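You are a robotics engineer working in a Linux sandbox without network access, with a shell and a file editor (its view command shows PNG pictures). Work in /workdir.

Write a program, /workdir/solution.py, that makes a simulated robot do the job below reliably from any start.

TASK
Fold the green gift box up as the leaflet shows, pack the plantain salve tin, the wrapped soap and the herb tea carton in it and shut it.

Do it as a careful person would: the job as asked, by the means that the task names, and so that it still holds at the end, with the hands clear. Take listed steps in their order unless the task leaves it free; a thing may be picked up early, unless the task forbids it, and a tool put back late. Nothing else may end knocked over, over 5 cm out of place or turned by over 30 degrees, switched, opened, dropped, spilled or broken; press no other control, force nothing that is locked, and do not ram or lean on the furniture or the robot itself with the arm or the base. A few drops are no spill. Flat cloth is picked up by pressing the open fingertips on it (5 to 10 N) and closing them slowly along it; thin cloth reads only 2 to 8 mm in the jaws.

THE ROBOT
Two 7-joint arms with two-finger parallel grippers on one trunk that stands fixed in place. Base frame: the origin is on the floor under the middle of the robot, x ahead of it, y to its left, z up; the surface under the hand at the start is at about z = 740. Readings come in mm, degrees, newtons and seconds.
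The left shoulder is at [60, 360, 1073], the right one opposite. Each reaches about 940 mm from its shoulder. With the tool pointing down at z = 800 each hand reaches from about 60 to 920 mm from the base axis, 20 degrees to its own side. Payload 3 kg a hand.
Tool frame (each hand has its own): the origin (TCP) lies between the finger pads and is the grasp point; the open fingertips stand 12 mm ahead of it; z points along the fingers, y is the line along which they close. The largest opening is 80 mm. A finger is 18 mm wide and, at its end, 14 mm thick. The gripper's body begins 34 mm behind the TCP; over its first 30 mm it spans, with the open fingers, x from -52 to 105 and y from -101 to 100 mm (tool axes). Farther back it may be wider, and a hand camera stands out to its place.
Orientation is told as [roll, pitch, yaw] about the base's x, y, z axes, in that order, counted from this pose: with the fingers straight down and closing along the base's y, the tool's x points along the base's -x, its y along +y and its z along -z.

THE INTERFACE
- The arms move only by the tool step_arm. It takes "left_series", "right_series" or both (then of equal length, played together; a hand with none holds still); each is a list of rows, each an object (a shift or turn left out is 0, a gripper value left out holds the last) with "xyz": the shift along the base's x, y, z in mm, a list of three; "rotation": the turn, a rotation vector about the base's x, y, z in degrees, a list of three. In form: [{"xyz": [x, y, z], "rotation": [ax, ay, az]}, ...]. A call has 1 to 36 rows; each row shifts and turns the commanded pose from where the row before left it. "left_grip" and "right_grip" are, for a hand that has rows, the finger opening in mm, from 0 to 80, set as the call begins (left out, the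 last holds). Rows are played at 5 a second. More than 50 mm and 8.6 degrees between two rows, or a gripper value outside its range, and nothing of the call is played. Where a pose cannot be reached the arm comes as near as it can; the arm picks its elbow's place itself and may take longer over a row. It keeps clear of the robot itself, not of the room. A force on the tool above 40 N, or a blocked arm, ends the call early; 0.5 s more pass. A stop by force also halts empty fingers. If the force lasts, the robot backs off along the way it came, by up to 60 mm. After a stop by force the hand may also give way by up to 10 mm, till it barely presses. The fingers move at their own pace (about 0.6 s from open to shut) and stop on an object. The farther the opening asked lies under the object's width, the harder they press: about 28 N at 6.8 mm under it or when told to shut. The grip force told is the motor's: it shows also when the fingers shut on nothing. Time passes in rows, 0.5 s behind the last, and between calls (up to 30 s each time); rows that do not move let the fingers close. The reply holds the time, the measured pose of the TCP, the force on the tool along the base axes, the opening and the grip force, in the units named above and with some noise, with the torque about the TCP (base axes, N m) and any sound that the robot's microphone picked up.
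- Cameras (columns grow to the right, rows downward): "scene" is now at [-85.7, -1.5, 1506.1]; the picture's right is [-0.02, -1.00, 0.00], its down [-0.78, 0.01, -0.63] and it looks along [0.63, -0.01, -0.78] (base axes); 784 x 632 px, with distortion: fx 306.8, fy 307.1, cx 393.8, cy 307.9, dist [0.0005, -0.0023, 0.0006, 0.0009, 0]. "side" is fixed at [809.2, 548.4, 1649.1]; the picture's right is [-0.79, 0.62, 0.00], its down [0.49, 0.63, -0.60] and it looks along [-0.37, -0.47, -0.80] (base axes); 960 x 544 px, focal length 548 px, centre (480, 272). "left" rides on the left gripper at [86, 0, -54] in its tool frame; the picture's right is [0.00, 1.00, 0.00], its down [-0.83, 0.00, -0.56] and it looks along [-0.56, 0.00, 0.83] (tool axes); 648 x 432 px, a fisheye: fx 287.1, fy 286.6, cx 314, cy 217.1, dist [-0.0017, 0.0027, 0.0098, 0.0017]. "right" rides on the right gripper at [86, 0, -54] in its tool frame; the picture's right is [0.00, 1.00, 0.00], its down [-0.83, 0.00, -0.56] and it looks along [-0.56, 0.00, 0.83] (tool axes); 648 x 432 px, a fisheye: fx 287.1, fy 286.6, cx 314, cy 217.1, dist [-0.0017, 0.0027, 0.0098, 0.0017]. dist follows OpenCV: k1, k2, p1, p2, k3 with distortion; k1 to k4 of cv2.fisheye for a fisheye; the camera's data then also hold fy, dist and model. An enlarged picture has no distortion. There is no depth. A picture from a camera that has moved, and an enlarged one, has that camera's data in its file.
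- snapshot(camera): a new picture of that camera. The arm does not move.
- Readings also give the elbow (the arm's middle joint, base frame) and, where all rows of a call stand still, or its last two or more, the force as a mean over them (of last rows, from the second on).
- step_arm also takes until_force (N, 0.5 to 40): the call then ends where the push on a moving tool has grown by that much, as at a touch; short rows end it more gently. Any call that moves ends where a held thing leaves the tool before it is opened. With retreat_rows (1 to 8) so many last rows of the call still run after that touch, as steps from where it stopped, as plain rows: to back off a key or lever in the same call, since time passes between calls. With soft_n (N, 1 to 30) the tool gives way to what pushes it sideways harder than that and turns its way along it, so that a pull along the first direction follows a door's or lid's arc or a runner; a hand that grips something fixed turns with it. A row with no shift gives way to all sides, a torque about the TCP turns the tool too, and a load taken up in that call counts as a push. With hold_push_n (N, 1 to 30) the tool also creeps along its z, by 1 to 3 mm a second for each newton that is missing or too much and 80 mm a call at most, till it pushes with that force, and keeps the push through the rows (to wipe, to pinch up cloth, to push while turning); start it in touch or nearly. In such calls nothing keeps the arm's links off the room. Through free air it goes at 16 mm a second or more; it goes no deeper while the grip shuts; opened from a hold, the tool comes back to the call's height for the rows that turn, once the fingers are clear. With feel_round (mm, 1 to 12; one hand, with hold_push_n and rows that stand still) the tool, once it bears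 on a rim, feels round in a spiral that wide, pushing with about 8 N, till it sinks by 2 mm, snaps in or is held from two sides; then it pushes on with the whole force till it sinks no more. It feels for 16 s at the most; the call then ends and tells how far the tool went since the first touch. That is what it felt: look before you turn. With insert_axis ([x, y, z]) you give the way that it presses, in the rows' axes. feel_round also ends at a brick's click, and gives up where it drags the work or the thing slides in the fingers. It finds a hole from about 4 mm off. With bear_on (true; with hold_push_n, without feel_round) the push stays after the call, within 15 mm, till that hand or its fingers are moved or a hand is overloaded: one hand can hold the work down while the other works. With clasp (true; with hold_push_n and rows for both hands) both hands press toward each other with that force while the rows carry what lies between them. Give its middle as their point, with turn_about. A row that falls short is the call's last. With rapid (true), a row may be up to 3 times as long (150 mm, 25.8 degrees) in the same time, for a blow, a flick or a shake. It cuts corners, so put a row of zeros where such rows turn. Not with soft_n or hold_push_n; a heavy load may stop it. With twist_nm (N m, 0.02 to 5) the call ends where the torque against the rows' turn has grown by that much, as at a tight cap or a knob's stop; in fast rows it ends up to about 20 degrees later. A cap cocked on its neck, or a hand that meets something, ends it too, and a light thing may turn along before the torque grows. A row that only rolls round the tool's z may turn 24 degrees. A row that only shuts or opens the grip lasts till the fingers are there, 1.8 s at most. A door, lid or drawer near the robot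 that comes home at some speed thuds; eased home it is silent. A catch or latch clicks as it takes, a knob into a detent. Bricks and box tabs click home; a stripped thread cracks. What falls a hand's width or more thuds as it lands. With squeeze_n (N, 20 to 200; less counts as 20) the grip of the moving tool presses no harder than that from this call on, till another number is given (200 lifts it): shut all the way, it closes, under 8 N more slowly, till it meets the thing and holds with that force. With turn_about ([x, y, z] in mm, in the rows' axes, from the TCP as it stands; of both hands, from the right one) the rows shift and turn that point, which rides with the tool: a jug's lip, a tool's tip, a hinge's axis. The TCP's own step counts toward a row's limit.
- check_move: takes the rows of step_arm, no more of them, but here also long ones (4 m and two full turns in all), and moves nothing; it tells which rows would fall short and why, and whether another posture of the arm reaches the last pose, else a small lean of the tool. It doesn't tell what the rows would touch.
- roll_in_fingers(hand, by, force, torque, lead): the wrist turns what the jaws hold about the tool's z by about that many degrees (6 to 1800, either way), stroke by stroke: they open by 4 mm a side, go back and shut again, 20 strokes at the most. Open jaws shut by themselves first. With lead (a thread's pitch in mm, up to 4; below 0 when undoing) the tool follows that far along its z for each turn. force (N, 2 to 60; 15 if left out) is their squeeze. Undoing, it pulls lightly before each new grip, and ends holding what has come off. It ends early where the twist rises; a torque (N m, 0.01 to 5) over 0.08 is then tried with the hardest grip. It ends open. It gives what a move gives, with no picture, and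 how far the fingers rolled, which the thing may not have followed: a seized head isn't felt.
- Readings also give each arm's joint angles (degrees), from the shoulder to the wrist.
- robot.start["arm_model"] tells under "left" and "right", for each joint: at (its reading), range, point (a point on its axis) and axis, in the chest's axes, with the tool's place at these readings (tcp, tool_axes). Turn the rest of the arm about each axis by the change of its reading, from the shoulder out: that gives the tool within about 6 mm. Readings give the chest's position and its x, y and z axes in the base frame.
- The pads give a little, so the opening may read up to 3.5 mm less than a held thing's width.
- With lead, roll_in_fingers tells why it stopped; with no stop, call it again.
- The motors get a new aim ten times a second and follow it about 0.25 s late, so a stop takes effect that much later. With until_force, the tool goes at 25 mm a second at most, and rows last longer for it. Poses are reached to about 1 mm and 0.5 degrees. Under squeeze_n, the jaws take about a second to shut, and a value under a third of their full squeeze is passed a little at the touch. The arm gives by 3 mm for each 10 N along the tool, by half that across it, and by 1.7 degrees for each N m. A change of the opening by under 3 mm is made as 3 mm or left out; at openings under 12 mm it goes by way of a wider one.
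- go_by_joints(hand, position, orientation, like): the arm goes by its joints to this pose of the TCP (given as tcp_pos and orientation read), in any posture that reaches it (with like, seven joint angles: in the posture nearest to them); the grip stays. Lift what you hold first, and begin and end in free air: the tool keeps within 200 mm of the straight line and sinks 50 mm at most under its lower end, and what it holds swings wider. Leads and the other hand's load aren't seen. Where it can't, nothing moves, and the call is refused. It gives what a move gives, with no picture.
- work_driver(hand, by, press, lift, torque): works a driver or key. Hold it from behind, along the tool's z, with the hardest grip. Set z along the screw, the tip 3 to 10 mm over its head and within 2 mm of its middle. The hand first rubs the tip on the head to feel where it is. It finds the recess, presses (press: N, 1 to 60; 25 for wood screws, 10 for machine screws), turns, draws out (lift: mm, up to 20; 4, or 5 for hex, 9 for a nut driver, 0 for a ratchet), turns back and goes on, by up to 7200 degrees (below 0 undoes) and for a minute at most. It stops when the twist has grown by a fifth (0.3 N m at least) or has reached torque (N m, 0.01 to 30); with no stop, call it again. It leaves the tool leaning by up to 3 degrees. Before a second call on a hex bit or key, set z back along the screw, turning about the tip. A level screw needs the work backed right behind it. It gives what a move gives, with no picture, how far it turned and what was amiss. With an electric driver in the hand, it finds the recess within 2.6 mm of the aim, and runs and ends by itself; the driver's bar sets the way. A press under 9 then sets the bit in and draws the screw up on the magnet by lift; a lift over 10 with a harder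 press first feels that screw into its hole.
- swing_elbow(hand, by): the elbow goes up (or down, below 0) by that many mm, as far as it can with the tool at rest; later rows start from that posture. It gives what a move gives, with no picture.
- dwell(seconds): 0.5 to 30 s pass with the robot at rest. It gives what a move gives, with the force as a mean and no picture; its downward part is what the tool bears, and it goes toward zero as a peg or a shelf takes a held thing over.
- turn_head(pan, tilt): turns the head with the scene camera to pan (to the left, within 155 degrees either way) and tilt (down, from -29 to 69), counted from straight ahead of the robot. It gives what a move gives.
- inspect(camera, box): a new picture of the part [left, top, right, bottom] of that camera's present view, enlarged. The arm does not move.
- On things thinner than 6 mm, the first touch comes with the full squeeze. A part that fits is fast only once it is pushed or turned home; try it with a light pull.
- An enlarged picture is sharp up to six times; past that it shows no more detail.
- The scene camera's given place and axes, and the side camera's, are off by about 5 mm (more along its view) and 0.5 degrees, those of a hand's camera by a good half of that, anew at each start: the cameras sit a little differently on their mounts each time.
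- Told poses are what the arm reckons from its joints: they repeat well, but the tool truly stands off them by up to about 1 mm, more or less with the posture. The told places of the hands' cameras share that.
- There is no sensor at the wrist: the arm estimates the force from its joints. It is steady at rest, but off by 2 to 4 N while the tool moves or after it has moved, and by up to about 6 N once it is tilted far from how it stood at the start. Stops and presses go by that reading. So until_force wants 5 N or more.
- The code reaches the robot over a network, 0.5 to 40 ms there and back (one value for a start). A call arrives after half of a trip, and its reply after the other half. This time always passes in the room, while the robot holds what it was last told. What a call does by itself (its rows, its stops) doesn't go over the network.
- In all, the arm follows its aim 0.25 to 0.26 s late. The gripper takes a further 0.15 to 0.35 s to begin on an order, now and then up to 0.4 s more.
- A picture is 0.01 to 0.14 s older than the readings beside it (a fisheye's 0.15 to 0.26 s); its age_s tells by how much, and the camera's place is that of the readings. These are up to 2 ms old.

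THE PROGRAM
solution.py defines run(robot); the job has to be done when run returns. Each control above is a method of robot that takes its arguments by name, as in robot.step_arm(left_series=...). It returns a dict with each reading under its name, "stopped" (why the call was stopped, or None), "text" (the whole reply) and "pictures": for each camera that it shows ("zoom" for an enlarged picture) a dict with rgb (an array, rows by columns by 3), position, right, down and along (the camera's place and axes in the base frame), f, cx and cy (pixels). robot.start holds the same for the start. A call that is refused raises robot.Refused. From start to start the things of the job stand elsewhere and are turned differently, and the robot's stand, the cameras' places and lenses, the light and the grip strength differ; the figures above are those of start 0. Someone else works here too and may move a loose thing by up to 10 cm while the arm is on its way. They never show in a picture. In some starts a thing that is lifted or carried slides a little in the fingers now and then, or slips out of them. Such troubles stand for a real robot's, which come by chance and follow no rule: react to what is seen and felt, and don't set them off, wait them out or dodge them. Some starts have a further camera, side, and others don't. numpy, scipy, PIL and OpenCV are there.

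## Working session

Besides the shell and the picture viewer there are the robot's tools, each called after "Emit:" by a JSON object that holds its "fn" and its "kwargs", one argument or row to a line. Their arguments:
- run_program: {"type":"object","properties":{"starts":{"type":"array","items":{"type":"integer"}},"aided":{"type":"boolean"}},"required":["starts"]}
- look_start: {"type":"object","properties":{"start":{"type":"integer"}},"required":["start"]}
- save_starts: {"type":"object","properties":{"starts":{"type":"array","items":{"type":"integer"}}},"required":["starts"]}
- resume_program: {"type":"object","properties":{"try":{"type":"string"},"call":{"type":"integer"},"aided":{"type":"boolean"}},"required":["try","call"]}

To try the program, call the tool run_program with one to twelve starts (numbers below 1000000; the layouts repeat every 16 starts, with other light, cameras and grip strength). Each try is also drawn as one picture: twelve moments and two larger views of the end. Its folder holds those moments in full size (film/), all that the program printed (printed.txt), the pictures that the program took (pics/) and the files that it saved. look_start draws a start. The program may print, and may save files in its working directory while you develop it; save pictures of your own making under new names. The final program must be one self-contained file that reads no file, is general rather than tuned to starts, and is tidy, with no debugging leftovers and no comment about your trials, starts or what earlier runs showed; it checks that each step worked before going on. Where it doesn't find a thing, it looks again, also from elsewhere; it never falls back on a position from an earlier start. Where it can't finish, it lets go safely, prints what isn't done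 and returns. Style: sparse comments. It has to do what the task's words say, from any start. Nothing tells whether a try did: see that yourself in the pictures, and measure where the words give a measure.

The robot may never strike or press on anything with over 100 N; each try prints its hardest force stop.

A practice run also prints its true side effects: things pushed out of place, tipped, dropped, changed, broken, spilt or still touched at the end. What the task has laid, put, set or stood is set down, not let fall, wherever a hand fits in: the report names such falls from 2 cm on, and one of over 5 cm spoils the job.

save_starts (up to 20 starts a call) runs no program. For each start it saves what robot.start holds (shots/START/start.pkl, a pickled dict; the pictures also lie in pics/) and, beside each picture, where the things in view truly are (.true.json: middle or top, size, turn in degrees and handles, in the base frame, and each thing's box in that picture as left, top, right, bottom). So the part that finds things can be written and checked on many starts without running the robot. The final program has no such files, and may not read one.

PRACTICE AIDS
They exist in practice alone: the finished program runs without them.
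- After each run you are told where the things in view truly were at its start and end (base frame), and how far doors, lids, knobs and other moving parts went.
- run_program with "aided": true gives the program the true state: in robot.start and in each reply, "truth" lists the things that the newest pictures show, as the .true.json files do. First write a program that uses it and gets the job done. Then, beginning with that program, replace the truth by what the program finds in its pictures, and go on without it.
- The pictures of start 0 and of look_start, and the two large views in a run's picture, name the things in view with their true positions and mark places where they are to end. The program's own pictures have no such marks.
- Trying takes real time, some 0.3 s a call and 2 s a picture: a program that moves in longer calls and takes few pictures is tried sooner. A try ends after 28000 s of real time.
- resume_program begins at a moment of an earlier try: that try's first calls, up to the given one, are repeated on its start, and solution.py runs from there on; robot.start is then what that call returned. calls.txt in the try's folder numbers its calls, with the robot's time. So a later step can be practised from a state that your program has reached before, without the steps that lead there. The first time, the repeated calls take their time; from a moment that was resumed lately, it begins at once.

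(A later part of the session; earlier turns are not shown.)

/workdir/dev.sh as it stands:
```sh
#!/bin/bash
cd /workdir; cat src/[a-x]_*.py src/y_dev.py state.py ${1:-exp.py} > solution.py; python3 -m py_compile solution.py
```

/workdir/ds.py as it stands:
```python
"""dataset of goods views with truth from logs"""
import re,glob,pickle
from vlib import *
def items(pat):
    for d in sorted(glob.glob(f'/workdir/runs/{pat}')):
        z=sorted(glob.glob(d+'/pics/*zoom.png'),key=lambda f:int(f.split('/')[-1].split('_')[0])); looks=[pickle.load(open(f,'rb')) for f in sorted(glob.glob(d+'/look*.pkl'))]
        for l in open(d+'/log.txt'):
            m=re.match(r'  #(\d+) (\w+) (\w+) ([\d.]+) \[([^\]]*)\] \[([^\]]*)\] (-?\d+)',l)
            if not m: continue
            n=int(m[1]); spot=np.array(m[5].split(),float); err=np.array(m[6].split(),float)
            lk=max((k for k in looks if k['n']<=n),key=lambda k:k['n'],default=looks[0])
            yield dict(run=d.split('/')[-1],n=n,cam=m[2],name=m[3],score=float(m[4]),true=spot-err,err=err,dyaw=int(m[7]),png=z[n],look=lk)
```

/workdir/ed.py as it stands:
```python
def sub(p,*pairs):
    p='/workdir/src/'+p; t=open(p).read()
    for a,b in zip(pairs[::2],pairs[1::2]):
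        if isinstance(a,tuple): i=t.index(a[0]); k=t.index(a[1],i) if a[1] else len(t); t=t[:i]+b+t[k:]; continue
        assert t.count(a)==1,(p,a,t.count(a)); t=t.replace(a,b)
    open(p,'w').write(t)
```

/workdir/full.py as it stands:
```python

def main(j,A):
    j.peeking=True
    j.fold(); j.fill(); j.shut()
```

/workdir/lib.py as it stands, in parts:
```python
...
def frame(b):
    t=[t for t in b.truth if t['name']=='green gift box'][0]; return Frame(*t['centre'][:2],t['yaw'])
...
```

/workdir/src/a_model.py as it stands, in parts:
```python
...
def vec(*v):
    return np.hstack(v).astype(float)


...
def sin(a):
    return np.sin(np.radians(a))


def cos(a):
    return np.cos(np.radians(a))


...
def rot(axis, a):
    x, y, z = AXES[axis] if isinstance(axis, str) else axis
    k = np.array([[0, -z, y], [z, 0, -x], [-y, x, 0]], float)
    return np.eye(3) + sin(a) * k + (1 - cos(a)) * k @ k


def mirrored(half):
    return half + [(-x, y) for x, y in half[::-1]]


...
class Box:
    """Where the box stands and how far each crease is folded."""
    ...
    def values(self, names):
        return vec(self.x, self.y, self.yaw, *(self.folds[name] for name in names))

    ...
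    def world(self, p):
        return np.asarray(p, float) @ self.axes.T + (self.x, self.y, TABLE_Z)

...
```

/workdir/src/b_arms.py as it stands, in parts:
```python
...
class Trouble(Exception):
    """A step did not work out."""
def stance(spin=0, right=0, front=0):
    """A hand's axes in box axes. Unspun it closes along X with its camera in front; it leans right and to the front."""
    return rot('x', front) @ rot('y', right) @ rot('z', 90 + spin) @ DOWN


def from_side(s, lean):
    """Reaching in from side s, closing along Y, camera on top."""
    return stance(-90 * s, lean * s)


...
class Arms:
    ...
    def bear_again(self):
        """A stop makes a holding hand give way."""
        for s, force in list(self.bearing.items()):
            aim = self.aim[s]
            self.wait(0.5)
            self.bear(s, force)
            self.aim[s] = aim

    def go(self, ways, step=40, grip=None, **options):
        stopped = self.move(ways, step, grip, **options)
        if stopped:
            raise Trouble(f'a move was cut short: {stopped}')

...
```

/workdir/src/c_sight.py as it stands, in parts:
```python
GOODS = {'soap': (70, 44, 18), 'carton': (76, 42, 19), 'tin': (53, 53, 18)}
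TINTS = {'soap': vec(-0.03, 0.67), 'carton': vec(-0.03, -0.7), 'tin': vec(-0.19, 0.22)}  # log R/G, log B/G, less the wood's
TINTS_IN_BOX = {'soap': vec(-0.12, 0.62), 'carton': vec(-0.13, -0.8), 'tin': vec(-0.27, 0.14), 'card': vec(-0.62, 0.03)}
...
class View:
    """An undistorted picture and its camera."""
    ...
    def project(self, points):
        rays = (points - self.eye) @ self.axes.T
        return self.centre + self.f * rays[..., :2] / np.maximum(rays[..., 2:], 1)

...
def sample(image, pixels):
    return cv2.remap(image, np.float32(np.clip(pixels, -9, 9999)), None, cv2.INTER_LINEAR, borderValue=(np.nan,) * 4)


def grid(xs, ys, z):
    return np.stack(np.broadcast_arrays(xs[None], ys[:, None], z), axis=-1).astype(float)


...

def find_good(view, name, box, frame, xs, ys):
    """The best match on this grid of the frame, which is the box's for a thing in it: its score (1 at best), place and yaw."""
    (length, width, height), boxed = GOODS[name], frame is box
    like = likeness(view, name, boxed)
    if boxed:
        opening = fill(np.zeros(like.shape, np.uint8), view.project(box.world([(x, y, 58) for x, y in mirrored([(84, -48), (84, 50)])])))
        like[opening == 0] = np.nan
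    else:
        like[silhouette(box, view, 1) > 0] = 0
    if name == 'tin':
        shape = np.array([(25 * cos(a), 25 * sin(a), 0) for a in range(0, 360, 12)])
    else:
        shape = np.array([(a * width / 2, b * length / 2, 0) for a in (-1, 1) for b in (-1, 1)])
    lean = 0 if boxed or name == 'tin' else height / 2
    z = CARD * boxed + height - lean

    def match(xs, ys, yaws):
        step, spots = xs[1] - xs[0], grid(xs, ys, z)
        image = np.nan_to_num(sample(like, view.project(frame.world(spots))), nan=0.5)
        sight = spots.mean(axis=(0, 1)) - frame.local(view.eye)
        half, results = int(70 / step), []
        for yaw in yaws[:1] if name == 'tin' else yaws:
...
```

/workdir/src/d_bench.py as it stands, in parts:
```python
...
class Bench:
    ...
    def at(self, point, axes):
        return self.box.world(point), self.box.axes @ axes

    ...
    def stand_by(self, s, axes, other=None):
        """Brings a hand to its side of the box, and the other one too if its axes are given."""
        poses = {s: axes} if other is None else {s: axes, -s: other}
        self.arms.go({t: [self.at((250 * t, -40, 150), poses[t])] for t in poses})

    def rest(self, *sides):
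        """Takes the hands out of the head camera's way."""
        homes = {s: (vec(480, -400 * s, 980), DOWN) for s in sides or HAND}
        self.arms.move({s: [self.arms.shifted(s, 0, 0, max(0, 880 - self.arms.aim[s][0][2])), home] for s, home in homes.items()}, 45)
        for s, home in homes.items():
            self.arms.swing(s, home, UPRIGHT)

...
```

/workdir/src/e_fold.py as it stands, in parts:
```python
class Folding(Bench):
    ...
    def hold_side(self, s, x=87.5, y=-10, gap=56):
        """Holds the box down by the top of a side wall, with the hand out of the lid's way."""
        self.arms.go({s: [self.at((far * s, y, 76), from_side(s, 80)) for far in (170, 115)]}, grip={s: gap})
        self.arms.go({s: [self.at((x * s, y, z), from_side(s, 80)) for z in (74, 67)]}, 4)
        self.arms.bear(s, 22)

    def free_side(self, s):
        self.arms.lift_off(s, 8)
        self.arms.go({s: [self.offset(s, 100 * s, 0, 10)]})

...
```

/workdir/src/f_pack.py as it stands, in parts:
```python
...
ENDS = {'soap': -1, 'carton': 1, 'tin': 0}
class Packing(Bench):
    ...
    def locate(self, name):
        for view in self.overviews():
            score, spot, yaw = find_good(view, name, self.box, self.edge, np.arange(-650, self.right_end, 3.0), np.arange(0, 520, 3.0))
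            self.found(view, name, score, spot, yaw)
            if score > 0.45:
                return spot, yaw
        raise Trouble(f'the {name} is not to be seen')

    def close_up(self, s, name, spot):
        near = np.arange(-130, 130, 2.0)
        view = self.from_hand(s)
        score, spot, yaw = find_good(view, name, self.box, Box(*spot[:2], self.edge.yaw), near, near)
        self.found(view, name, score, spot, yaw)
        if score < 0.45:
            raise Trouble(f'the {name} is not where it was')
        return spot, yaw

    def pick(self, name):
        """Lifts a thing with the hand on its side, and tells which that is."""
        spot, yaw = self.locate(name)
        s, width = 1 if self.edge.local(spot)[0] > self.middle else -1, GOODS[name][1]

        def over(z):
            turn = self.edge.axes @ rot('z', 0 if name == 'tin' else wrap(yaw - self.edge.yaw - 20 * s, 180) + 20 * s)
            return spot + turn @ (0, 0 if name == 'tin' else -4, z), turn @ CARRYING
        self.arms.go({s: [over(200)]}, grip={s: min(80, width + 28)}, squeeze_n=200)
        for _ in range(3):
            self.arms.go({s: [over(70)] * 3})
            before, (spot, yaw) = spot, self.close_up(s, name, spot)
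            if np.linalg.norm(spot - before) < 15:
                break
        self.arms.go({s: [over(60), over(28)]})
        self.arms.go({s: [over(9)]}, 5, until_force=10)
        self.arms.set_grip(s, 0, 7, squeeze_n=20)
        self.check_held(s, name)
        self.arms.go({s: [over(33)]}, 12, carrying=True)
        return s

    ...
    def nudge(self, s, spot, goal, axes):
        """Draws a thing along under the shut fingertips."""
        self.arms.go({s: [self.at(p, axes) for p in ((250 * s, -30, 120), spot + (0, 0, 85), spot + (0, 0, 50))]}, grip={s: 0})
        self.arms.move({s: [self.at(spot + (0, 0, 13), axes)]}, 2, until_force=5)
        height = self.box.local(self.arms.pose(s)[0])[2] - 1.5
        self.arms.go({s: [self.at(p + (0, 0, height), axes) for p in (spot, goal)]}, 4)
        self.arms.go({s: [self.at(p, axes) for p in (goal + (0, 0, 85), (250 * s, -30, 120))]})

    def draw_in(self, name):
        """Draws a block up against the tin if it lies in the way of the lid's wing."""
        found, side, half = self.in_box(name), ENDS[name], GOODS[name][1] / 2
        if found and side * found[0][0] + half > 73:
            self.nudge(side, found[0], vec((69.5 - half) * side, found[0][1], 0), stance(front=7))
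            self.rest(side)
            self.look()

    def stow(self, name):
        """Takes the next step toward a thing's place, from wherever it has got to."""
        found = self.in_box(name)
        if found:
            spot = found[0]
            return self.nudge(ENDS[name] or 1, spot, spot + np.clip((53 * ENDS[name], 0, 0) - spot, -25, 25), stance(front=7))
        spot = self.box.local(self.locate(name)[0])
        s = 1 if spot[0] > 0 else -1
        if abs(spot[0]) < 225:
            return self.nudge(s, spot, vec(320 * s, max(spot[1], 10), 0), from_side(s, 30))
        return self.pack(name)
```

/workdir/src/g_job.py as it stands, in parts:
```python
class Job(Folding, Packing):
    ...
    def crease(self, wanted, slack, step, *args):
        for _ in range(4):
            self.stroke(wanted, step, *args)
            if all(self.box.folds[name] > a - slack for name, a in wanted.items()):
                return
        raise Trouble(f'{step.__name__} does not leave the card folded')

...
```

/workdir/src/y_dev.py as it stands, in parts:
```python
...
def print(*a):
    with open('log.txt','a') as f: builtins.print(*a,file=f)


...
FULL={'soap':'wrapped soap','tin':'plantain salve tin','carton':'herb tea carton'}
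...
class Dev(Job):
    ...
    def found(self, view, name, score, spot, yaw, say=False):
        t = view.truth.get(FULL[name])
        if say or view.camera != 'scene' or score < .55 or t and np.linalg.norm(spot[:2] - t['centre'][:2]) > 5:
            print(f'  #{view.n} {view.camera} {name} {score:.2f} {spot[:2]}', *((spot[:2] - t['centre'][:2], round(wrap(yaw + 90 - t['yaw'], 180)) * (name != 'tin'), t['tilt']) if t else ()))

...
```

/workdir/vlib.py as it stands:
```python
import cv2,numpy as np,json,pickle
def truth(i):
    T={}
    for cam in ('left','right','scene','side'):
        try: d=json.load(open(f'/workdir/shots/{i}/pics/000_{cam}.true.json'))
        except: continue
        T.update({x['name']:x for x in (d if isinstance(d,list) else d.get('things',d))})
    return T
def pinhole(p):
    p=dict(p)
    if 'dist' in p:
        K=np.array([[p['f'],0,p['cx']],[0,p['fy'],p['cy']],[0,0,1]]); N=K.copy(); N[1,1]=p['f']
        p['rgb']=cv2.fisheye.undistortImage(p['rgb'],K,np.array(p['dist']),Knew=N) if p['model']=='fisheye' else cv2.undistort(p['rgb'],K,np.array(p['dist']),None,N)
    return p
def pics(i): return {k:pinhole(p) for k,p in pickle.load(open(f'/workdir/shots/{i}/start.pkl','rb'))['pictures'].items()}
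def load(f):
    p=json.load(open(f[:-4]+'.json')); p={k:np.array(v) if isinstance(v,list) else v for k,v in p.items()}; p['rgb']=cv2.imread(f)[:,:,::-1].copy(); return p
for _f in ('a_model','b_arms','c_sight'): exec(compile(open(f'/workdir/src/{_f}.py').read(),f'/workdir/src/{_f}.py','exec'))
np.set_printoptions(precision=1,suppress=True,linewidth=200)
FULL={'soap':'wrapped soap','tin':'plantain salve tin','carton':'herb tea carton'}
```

View /workdir/v/carton.png

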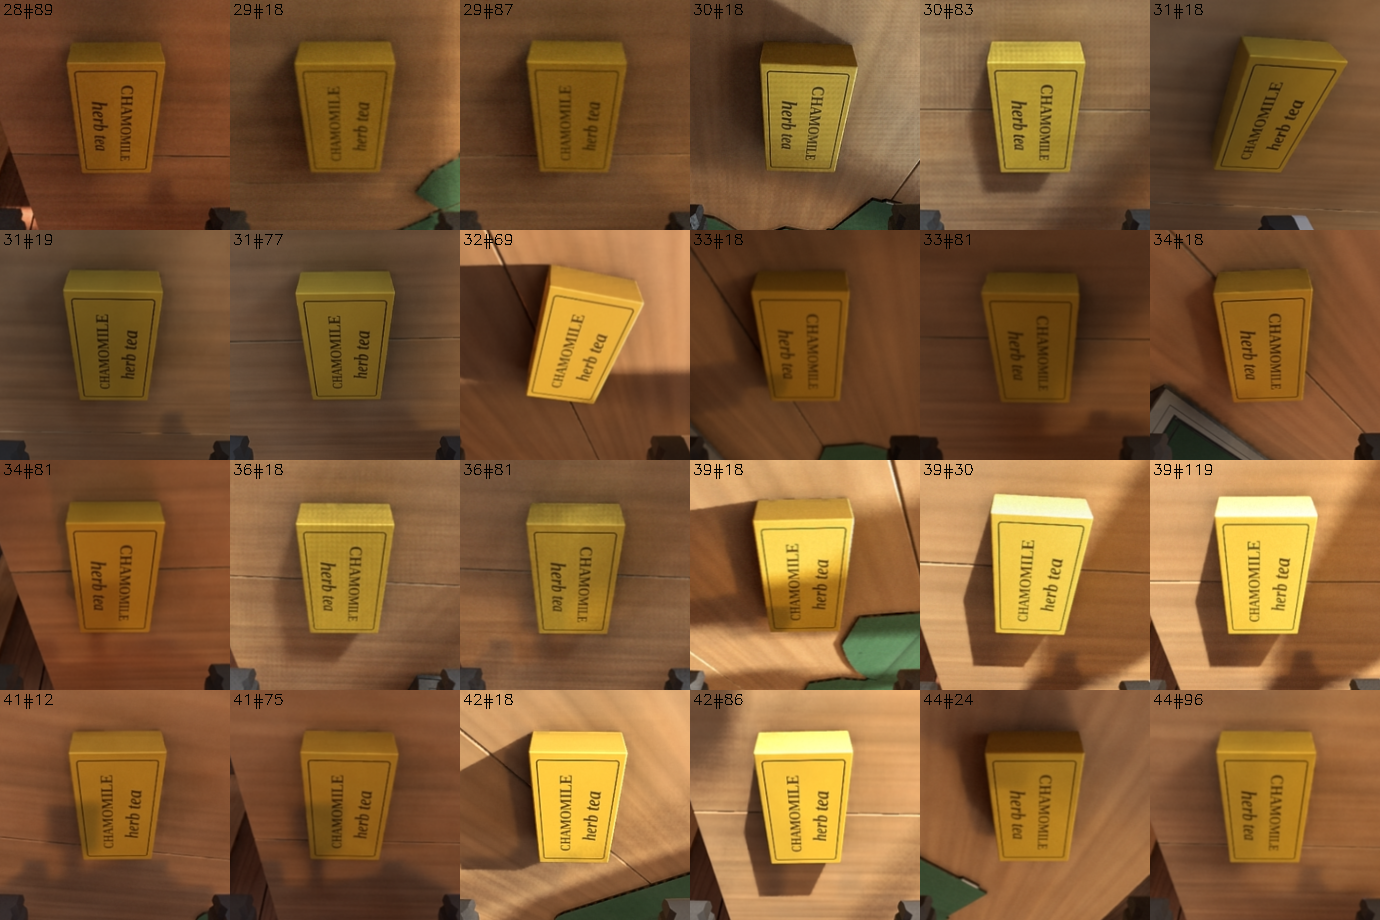

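```bash
cd /workdir && python3 - <<'E'
from ds import *
a=cv2.imread('v/soap.png'); b=cv2.imread('v/tin.png')
cv2.imwrite('v/a.png',cv2.resize(np.vstack([a[230:],b[230:]]),None,fx=.85,fy=.85,interpolation=cv2.INTER_AREA))
for it in list(items('07[79]*'))+list(items('082*')):
    if it['cam']=='scene' and it['score']<.55: print(it['run'],it['n'],it['name'],it['score'],it['err'],end=' | ')
E
```

```text
077_start10 72 soap 0.18 [-108.  -447.2] | 077_start10 79 carton 0.17 [-88.7 217.3] | 077_start10 86 tin 0.11 [ -82.5 -228.9] | 077_start12 76 soap 0.18 [-178.8 -295.2] | 077_start12 83 carton 0.17 [-60.8 426.1] | 077_start12 88 carton 0.17 [-46.4 357. ] | 077_start12 89 carton 0.17 [-45.7 357. ] | 077_start12 96 tin 0.11 [  54.9 -444.8] | 077_start14 79 soap 0.18 [-310.2 -261.9] | 077_start14 86 carton 0.17 [-25.9 500.9] | 077_start14 93 tin 0.1 [ -83.7 -210.5] | 077_start6 72 soap 0.16 [-167.2 -220.4] | 077_start6 79 carton 0.17 [-67.5 501.5] | 077_start6 86 tin 0.1 [ -36.1 -219.2] | 077_start7 74 soap 0.18 [-211.7 -269.4] | 077_start7 81 carton 0.17 [-30.9 488.1] | 077_start7 88 tin 0.11 [-183.7 -268.2] | 077_start8 71 soap 0.18 [-254.7 -267.5] | 077_start8 78 carton 0.17 [-52.6 221.2] | 077_start8 85 tin 0.1 [ -49.3 -211.7] | 077_start9 62 soap 0.16 [-185.  -470.2] | 077_start9 69 carton 0.17 [-51.2 218.7] | 077_start9 76 tin 0.17 [ -83.2 -429.5] | 079_start19 77 soap 0.18 [ -96.5 -277.1] | 079_start19 82 soap 0.18 [-43.5 -97.2] | 079_start19 83 soap 0.18 [-43.5 -97.2] | 079_start19 86 soap 0.18 [ -66.4 -267.1] | 079_start19 87 soap 0.18 [ -66.4 -267.1] | 079_start19 94 carton 0.17 [-55.4 434.3] | 079_start19 101 tin 0.1 [-192.1 -215.4] | 079_start21 71 soap 0.18 [-261.4 -300.7] | 079_start21 76 soap 0.18 [-37.8 -73.9] | 079_start21 77 soap 0.18 [-37.8 -73.9] | 079_start21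 80 soap 0.18 [ -42.5 -271.3] | 079_start21 81 soap 0.18 [ -42.6 -270.6] | 079_start21 88 carton 0.17 [-75.4 426.6] | 079_start21 95 tin 0.11 [   1.9 -375.6] | 079_start22 73 soap 0.16 [-185.3 -219.6] | 079_start22 80 carton 0.17 [-65.1 501.4] | 079_start22 87 tin 0.21 [  53.9 -264.2] | 079_start24 67 soap 0.18 [-263.6 -361.1] | 079_start24 72 soap 0.18 [-259.4 -317.9] | 079_start24 73 soap 0.18 [-259.4 -317.9] | 079_start24 80 carton 0.17 [-62.5 217.5] | 079_start24 87 tin 0.21 [  40.4 -268.4] | 079_start27 69 soap 0.18 [-270.1 -346.4] | 079_start27 76 carton 0.17 [-26.1 307.9] | 079_start27 83 tin 0.11 [  -1.3 -272.5] | 079_start28 79 soap 0.18 [-158.9 -294.7] | 079_start28 86 carton 0.17 [-41.7 429.3] | 079_start28 93 tin 0.11 [  70.4 -496.7] | 079_start29 71 soap 0.16 [-252.8 -405.7] | 079_start29 76 soap 0.18 [-303.8 -257.9] | 079_start29 77 soap 0.18 [-303.8 -257.9] | 079_start29 84 carton 0.17 [  5.8 230.9] | 079_start29 91 tin 0.11 [ -49.8 -208.9] | 079_start30 73 soap 0.18 [-308. -335.] | 079_start30 80 carton 0.17 [-26.9 283.2] | 079_start30 87 tin 0.11 [ -53.6 -208.6] | 079_start31 67 soap 0.16 [ -79.5 -434.4] | 079_start31 74 carton 0.17 [-55.5 277.1] | 079_start31 81 tin 0.12 [-221.9 -277.2] | 082_start32 59 soap 0.18 [-232.  -285.5] | 082_start32 66 carton 0.17 [-35.2 456.2] | 082_start32 73 tin 0.11 [  55.9 -451.5] | 082_start33 71 soap 0.18 [-121.7 -274.2] | 082_start33 78 carton 0.17 [-32.1 439.5] | 082_start33 85 tin 0.11 [-207.7 -200.3] | 082_start34 71 soap 0.18 [-273.7 -374.4] | 082_start34 78 carton 0.17 [-68.3 213. ] | 082_start34 85 tin 0.11 [  74.  -364.7] | 082_start36 71 soap 0.18 [-154.1 -348.7] | 082_start36 78 carton 0.17 [-42.9 352.4] | 082_start36 85 tin 0.11 [-147.4 -199.9] | 082_start39 21 carton 0.41 [11.3 -2.4] | 082_start39 26 carton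 0.41 [13.8 -2.6] | 082_start39 33 carton 0.41 [13.3 -3.8] | 082_start39 42 carton 0.41 [12.6 -3.7] | 082_start39 49 carton 0.42 [11.9 -3.7] | 082_start39 56 carton 0.42 [11.9 -3.7] | 082_start39 63 carton 0.41 [11.2 -3.6] | 082_start39 102 soap 0.19 [-198.4 -274.6] | 082_start39 109 carton 0.17 [-21.6 488.4] | 082_start39 110 carton 0.41 [11.2 -3.6] | 082_start39 115 carton 0.41 [13.3 -3.8] | 082_start39 135 tin 0.11 [-280.4 -353. ] | 082_start41 65 soap 0.18 [-258.6 -322.8] | 082_start41 72 carton 0.17 [-47.3 434.7] | 082_start41 79 tin 0.11 [  16.7 -255.2] | 082_start42 76 soap 0.18 [ -97.3 -369.9] | 082_start42 83 carton 0.17 [-74.4 428.5] | 082_start42 90 tin 0.11 [-133.4 -450.3] | 082_start44 86 soap 0.18 [-169.6 -290.7] | 082_start44 93 carton 0.17 [-52.5 427.1] | 082_start44 100 tin 0.11 [ -66.9 -439.9] | 
```

View /workdir/v/a.png

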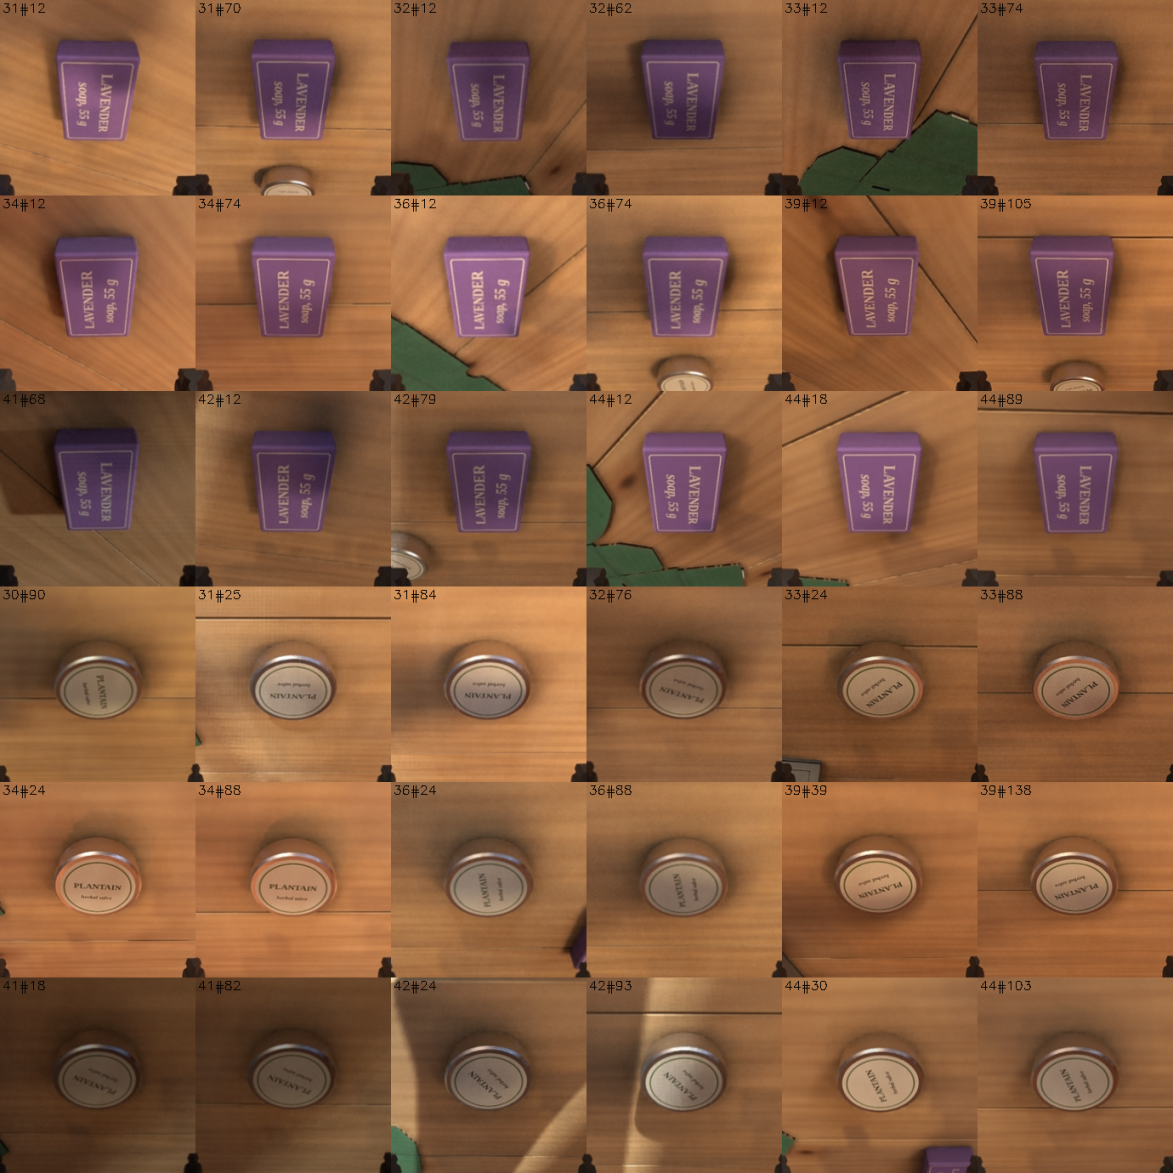

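```bash
cd /workdir && python3 - <<'E'
from ds import *
S={}
for i in range(16):
    for n,x in truth(i).items():
        if n in FULL.values(): S.setdefault(n,set()).add(tuple(x['size']))
print(S)
out=[]
for name in ('carton','soap','tin'):
    k=0
    for it in list(items('082*')):
        if it['name']!=name or it['cam']=='scene' or np.linalg.norm(it['err'])>50: continue
        p=load(it['png']); v=View(p,it['look']['errors'][it['cam']])
        if v.eye[2]>950 or it['n']<60: continue
        g=np.arange(-50,50.01,.25)
        im=sample(np.float32(p['rgb']),v.project(Box(*it['true'],it['look']['edge'][2]).world(grid(g,g,GOODS[name][2]))))
        im=np.uint8(np.nan_to_num(im))[::-1,:,::-1].copy()
        for t in range(0,401,40): im[t,::4]=(255,255,0); im[::4,t]=(255,255,0)
        out.append(im); k+=1
        if k==3: break
cv2.imwrite('v/a.png',np.vstack([np.hstack(out[i:i+3]) for i in (0,3,6)]))
E
```

```text
{'plantain salve tin': {(53.0, 53.0, 18.0)}, 'wrapped soap': {(70.0, 44.0, 18.0)}, 'herb tea carton': {(76.0, 42.0, 19.0)}}
```

View /workdir/v/a.png

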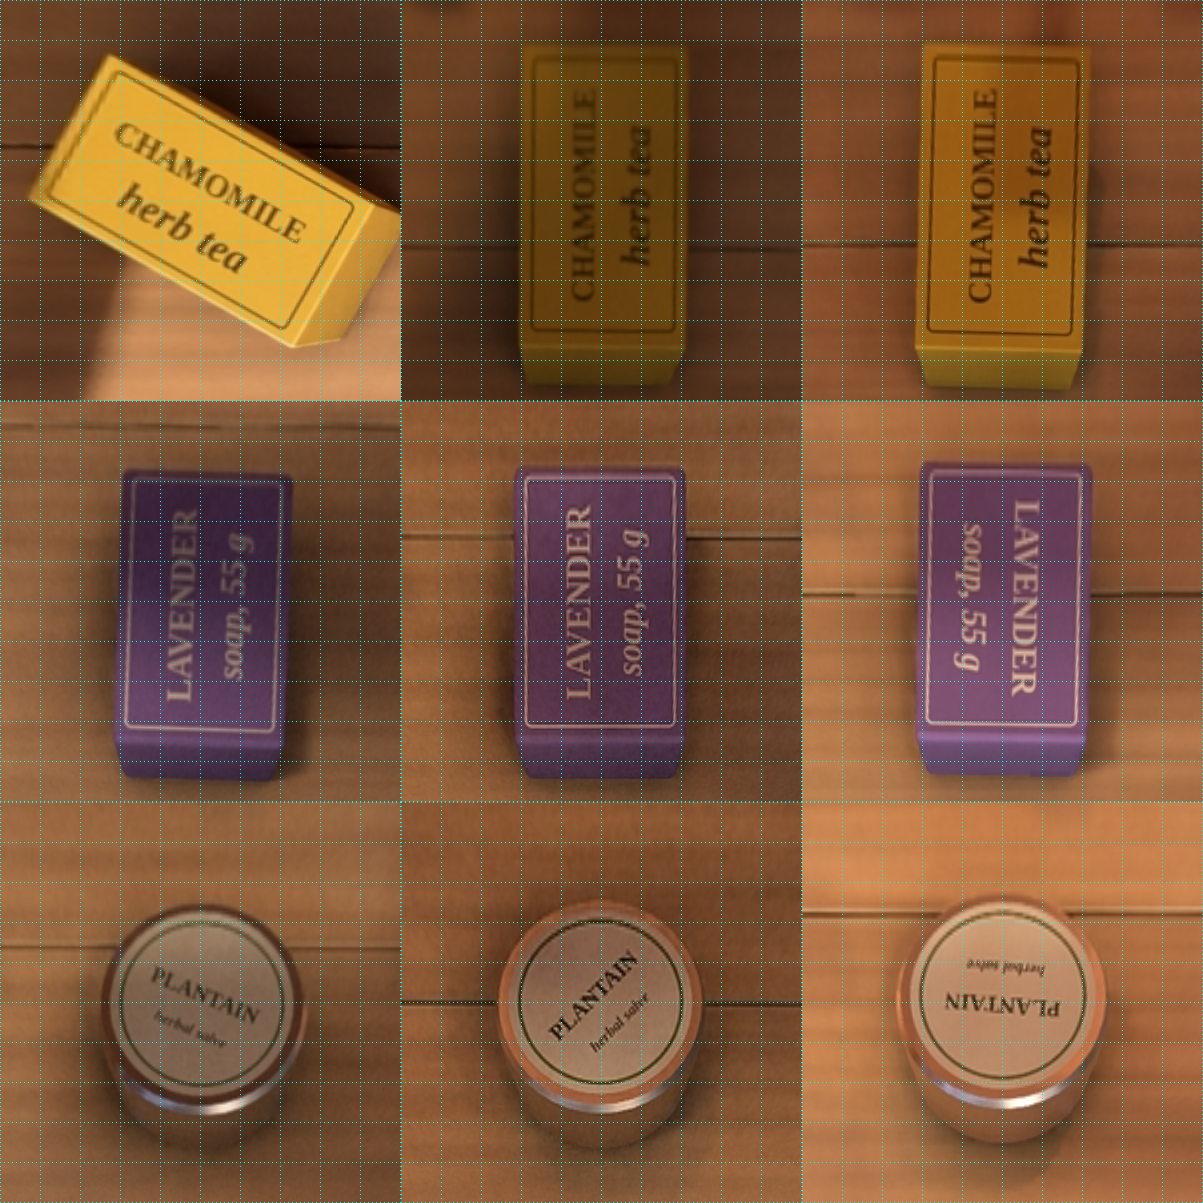

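```bash
cd /workdir && python3 - <<'E'
from ed import sub
sub('c_sight.py',"TINTS = {","BORDERS = {'soap': (63, 37.6, 1), 'carton': (68.5, 36, -1), 'tin': (41.5, 41.5, -1)}  # printed on top: length, width, light or dark\nTINTS = {",
("    if name == 'tin':\n        shape","    lean = 0 if boxed"),"    shape = outline_of(name, *((50, 50) if name == 'tin' else (length, width)))\n",
"def find_good(",'''def outline_of(name, length, width):
    if name == 'tin':
        return np.array([(width / 2 * cos(a), width / 2 * sin(a), 0) for a in range(0, 360, 12)])
    return np.array([(x, y, 0) for x, y in mirrored([(width / 2, -length / 2), (width / 2, length / 2)])])


def find_good(''')
open('src/c_sight.py','a').write('''

def fit_border(view, name, spot, yaw):
    """Refines a find on the thin line round the label, which glare and shadows do not shift."""
    (length, width, shade), step, frame = BORDERS[name], 0.35, Box(*spot[:2], 0)
    near = step * np.arange(-180, 181)
    light = np.nan_to_num(sample(view.light, view.project(frame.world(grid(near, near, GOODS[name][2])))))
    lines = np.tanh(8 * cv2.morphologyEx(shade * light, cv2.MORPH_TOPHAT, cv2.getStructuringElement(cv2.MORPH_ELLIPSE, (9, 9))))
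    results = []
    for turn in [yaw] if name == 'tin' else yaw + np.arange(-12, 12, 0.75):
        corners = (outline_of(name, length, width) @ rot('z', turn).T)[:, :2] / step + 120
        border = cv2.polylines(np.zeros((241, 241), np.float32), [np.int32(np.round(corners * 16))], True, 1, shift=4)
        _, score, _, corner = cv2.minMaxLoc(cv2.matchTemplate(lines, border / border.sum(), cv2.TM_CCORR))
        results.append((score, *step * (vec(corner) - 60), turn))
    score, x, y, yaw = max(results)
    return score, frame.world((x, y, 0)), yaw
''')
E
cat > t9.py <<'E'
from ds import *
R={}
for it in list(items('079*'))+list(items('082*')):
    name=it['name']
    if it['cam']=='scene' or np.linalg.norm(it['err'])>50: continue
    p=load(it['png']); v=View(p,it['look']['errors'][it['cam']])
    if v.eye[2]>950: continue
    near=np.arange(-130,130,2.); B=Box(*it['look']['box'])
    s0,spot,yaw=find_good(v,name,B,Box(*it['true'],it['look']['edge'][2]),near,near)
    s,sp,y=fit_border(v,name,spot,yaw)
    neg=max(fit_border(v,name,spot+d,yaw)[0] for d in ((0,50,0),(0,-50,0),(50,0,0),(0,30,0),(30,0,0)))
    R.setdefault(name,[]).append((s0,s,neg,*(sp[:2]-it['true']),y-yaw+it['dyaw']))
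np.set_printoptions(precision=2)
for n,r in R.items(): r=np.array(r); print(n,len(r),r.min(0),r.mean(0),r.max(0),sep='\n  ')
E
time python3 t9.py; for d in runs/082*; do grep "# in" $d/log.txt | sed -n '3p;$p'; done
```

```text
soap
  38
  [ 0.8   0.76  0.49 -0.81 -1.77 -2.25]
  [ 0.85  0.89  0.53  0.31 -0.38 -0.11]
  [0.89 0.95 0.6  1.14 0.77 5.25]
carton
  35
  [ 0.51  0.71  0.45 -0.33 -0.97 -7.  ]
  [ 0.76  0.84  0.51  0.61  0.11 -0.05]
  [0.87 0.96 0.57 2.11 1.15 5.  ]
tin
  34
  [  0.51   0.71   0.2  -19.09  -1.86   0.  ]
  [ 0.73  0.91  0.25 -0.04 -0.19  0.  ]
  [0.86 0.97 0.3  1.96 0.61 0.  ]
   # in soap[-52   0  12]-3/0 tin[ 1  2 12]0/0 carton[54 -1 12]3/0
   # in soap[-47  -1  12]-4/0 tin[ 2  1 12]0/0 carton[51 -2 12]3/0
   # in soap[-51  -1  12]-2/0 tin[ 1  1 12]-0/0 carton[52 -1 12]3/0
   # in soap[-47  -2  12]-2/0 tin[ 2  1 12]-0/0 carton[52 -1 12]3/0
   # in soap[-55  -1  12]-3/0 tin[-4  0 12]0/0 carton[52 -4 12]2/0
   # in soap[-49   0  12]-3/0 tin[ 0  0 12]0/0 carton[49 -5 12]2/0
   # in soap[-52  -3  12]-2/0 tin[ 0 -2 12]0/0 carton[54 -3 12]3/0
   # in soap[-52  -3  12]-2/0 tin[ 0 -2 12]0/0 carton[50 -4 12]3/0
   # in soap[-53  -4  12]-2/0 carton[ 54 -10  12]-2/0
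   # in soap[-49  -2  12]-3/0 tin[ 0  0 12]-0/0 carton[ 49 -11  12]-3/0
   # in soap[-53  -2  12]-3/0 tin[-1  1 12]0/0 carton[52 -3 12]2/0
   # in soap[-50  -1  12]-3/0 tin[-1  1 12]0/0 carton[49 -2 12]2/0
   # in soap[-55  -1  12]-3/0 tin[-4  0 12]0/0 carton[51 -4 12]1/0
   # in soap[-49  -1  12]-3/0 tin[-1  0 12]0/0 carton[51 -4 12]1/0
   # in soap[-52   0  12]-3/0 tin[ 0  0 12]0/0 carton[52 -3 12]2/0
   # in soap[-49   1  12]-2/0 tin[ 0  1 12]0/0 carton[52 -2 12]3/0
real	0m48.836s
user	0m49.080s
sys	0m0.168s
```

```bash
cd /workdir && cat > t9.py <<'E'
from ds import *
out=[]
for it in list(items('079*'))+list(items('082*')):
    name=it['name']
    if it['cam']=='scene' or np.linalg.norm(it['err'])>50: continue
    p=load(it['png']); v=View(p,it['look']['errors'][it['cam']])
    if v.eye[2]>950: continue
    near=np.arange(-130,130,2.); B=Box(*it['look']['box'])
    s0,spot,yaw=find_good(v,name,B,Box(*it['true'],it['look']['edge'][2]),near,near)
    s,sp,y=fit_border(v,name,spot,yaw)
    if np.linalg.norm(sp[:2]-it['true'])>4 or abs(y-yaw+it['dyaw'])>3:
        print(it['run'],it['n'],name,s0,s,it['err'],spot[:2]-it['true'],sp[:2]-it['true'],yaw,y,it['dyaw'])
        im=p['rgb'][:,:,::-1].copy(); L,W,_=BORDERS[name]
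        cv2.polylines(im,[np.int32(v.project(sp+vec(0,0,GOODS[name][2])+outline_of(name,L,W)@rot('z',y).T))],True,(0,0,255),1)
        out.append(cv2.getRectSubPix(im,(330,330),tuple(v.project(sp+(0,0,10)))))
cv2.imwrite('v/a.png',np.hstack(out[:5]))
E
python3 t9.py
```

```text
079_start21 91 carton 0.7044395208358765 0.8495237231254578 [5.6 0.3] [ 6.  -0.3] [0.1 0.1] -89.0 -86.0 2
079_start28 89 carton 0.7849110960960388 0.898017942905426 [5.4 1.3] [5.9 1.1] [1.4 0.8] -81.5 -84.5 -4
079_start29 87 carton 0.7564539313316345 0.7696253061294556 [ 4.7 -0.6] [ 4.7 -0.5] [0.8 0.2] -99.5 -98.75 -4
079_start30 24 tin 0.6390112042427063 0.7134032845497131 [-23.2  -2.5] [-22.9  -2.2] [-19.1  -1.9] -124.5 -124.5 0
082_start36 12 soap 0.8201043605804443 0.8840928077697754 [ 1.8 -4.1] [ 1.5 -4.2] [-0.2 -1.4] 29.5 31.75 3
```

View /workdir/v/a.png

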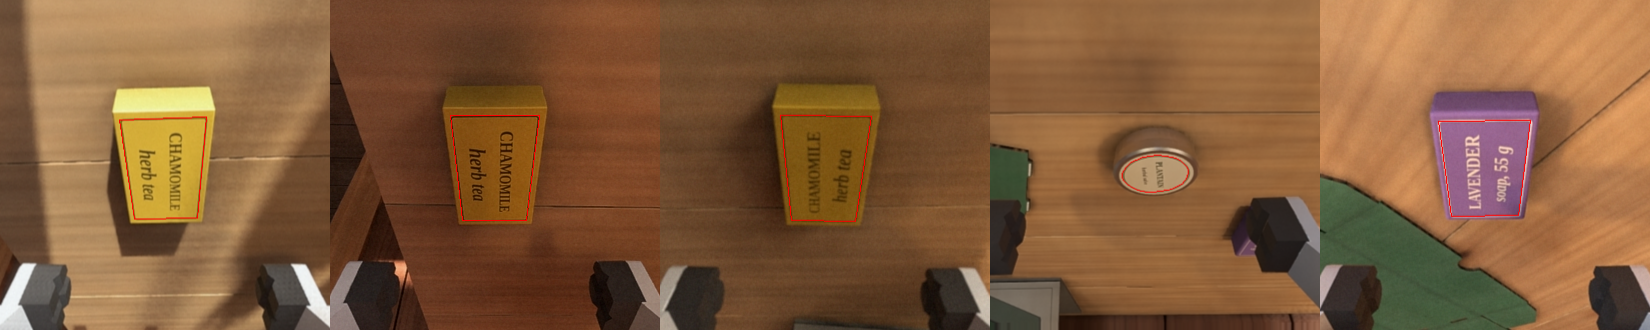

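```bash
cd /workdir && grep -n -E "#(19|2[0-9]|3[0-1]) |held tin|heard|left the" runs/079_start30/log.txt | cut -c1-200 | head -20; grep -n -B6 -A4 -E "inspect" runs/079_start30/calls.txt | sed -n '1,5p'; ls runs/079_start30/pics/*zoom.png | sed -n '23,27p'
```

```text
8:[69.5] #19 Box(546.9,-96.3,250.7) sh0.93 [-0.1  0.7 -0.3] front=-0/0 feL=0 feR=1/-0
9:  #24 left tin 0.64 [579.8 200.5] [-23.2  -2.5] 0 0
10:  #25 left tin 0.76 [600.1 202.9] [-2.9 -0.1] 0 0
11:  #26 left tin 0.82 [600.1 202.9] [-2.9 -0.1] 0 0
12:[82] held tin: l p[-299.8  -48.5    8.5] e[ 0.2  0.4 -0.5] F[-3.2 -0.6  1.8] g52.0
13:[93.0] #27 Box(546.9,-96.3,250.7) sh0.93 [-0.1  0.7 -0.3] front=-0/0 feL=0/-0 feR=1/-0
15:[110.5] #31 Box(431.8,-8.5,265.5) sh0.94 [0.8 0.5 0.5] front=-3 feL=2/0 feR=0/0
40:[493.0] ! ['latch:937', 'bear:292'] heard: click, click
54:[613.0] ! ['latch:937', 'bear:292'] heard: click, click
74:[714] held tin: l p[-321.7   59.     8.5] e[-0.1  0.1 -0.5] F[-1.9  2.3  1.3] g52.0
94:[960.5] ! ['attempt:1172', 'shut_lid:1021'] stopped in row 4 (right hand): the held thing left the tool; the commanded pose is now the
1-1 2.2 s step_arm
2-2 3.2 s go_by_joints
3-3 4.0 s go_by_joints
4-4 5.1 s turn_head
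5-5 5.2 s snapshot
runs/079_start30/pics/072_zoom.png
runs/079_start30/pics/073_zoom.png
runs/079_start30/pics/077_zoom.png
runs/079_start30/pics/079_zoom.png
runs/079_start30/pics/081_zoom.png
```

```bash
cd /workdir && python3 - <<'E'
from ed import sub
sub('f_pack.py',"            if score > 0.45:\n","            if score > 0.33:\n",
("        score, spot, yaw = find_good(view, name, self.box, Box(*spot","        return spot, yaw\n\n    def pick"),
'''        colour, spot, yaw = find_good(view, name, self.box, Box(*spot[:2], self.edge.yaw), near, near)
        border, spot, yaw = fit_border(view, name, spot, yaw)
        self.found(view, name, round(colour * 100) + border, spot, yaw)
        if colour < 0.25 or border < 0.6:
            raise Trouble(f'the {name} is not where it was')
''',
"        for _ in range(3):\n            self.arms.go({s: [over(70)] * 3})","        for _ in range(4):\n            self.arms.go({s: [over(70)] * 3})",
"(spot - before) < 15","(spot - before) < 4",
"        self.arms.go({s: [self.at(p + (0, 0, height)","        self.arms.bear_again()\n        self.arms.go({s: [self.at(p + (0, 0, height)",
"    def draw_in(",'''    def nudge_inside(self, spot, goal):
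        """The other hand holds the box if there is room for it."""
        s = 1 if spot[0] > 0 else -1
        room = min(s * spot[0], s * goal[0]) > 25
        if room:
            self.stand_by(-s, from_side(-s, 80))
            self.hold_side(-s)
        self.nudge(s, spot, goal, stance(front=7))
        if room:
            self.free_side(-s)

    def draw_in(''',
"            self.nudge(side, found[0], vec((69.5 - half) * side, found[0][1], 0), stance(front=7))\n            self.rest(side)\n",
"            self.nudge_inside(found[0], vec((69.5 - half) * side, found[0][1], 0))\n            self.rest()\n",
"            return self.nudge(ENDS[name] or 1, spot, spot + np.clip((53 * ENDS[name], 0, 0) - spot, -25, 25), stance(front=7))",
"            return self.nudge_inside(spot, spot + np.clip((53 * ENDS[name], 0, 0) - spot, -25, 25))")
E
./dev.sh full.py
```

```text
(no output)
```

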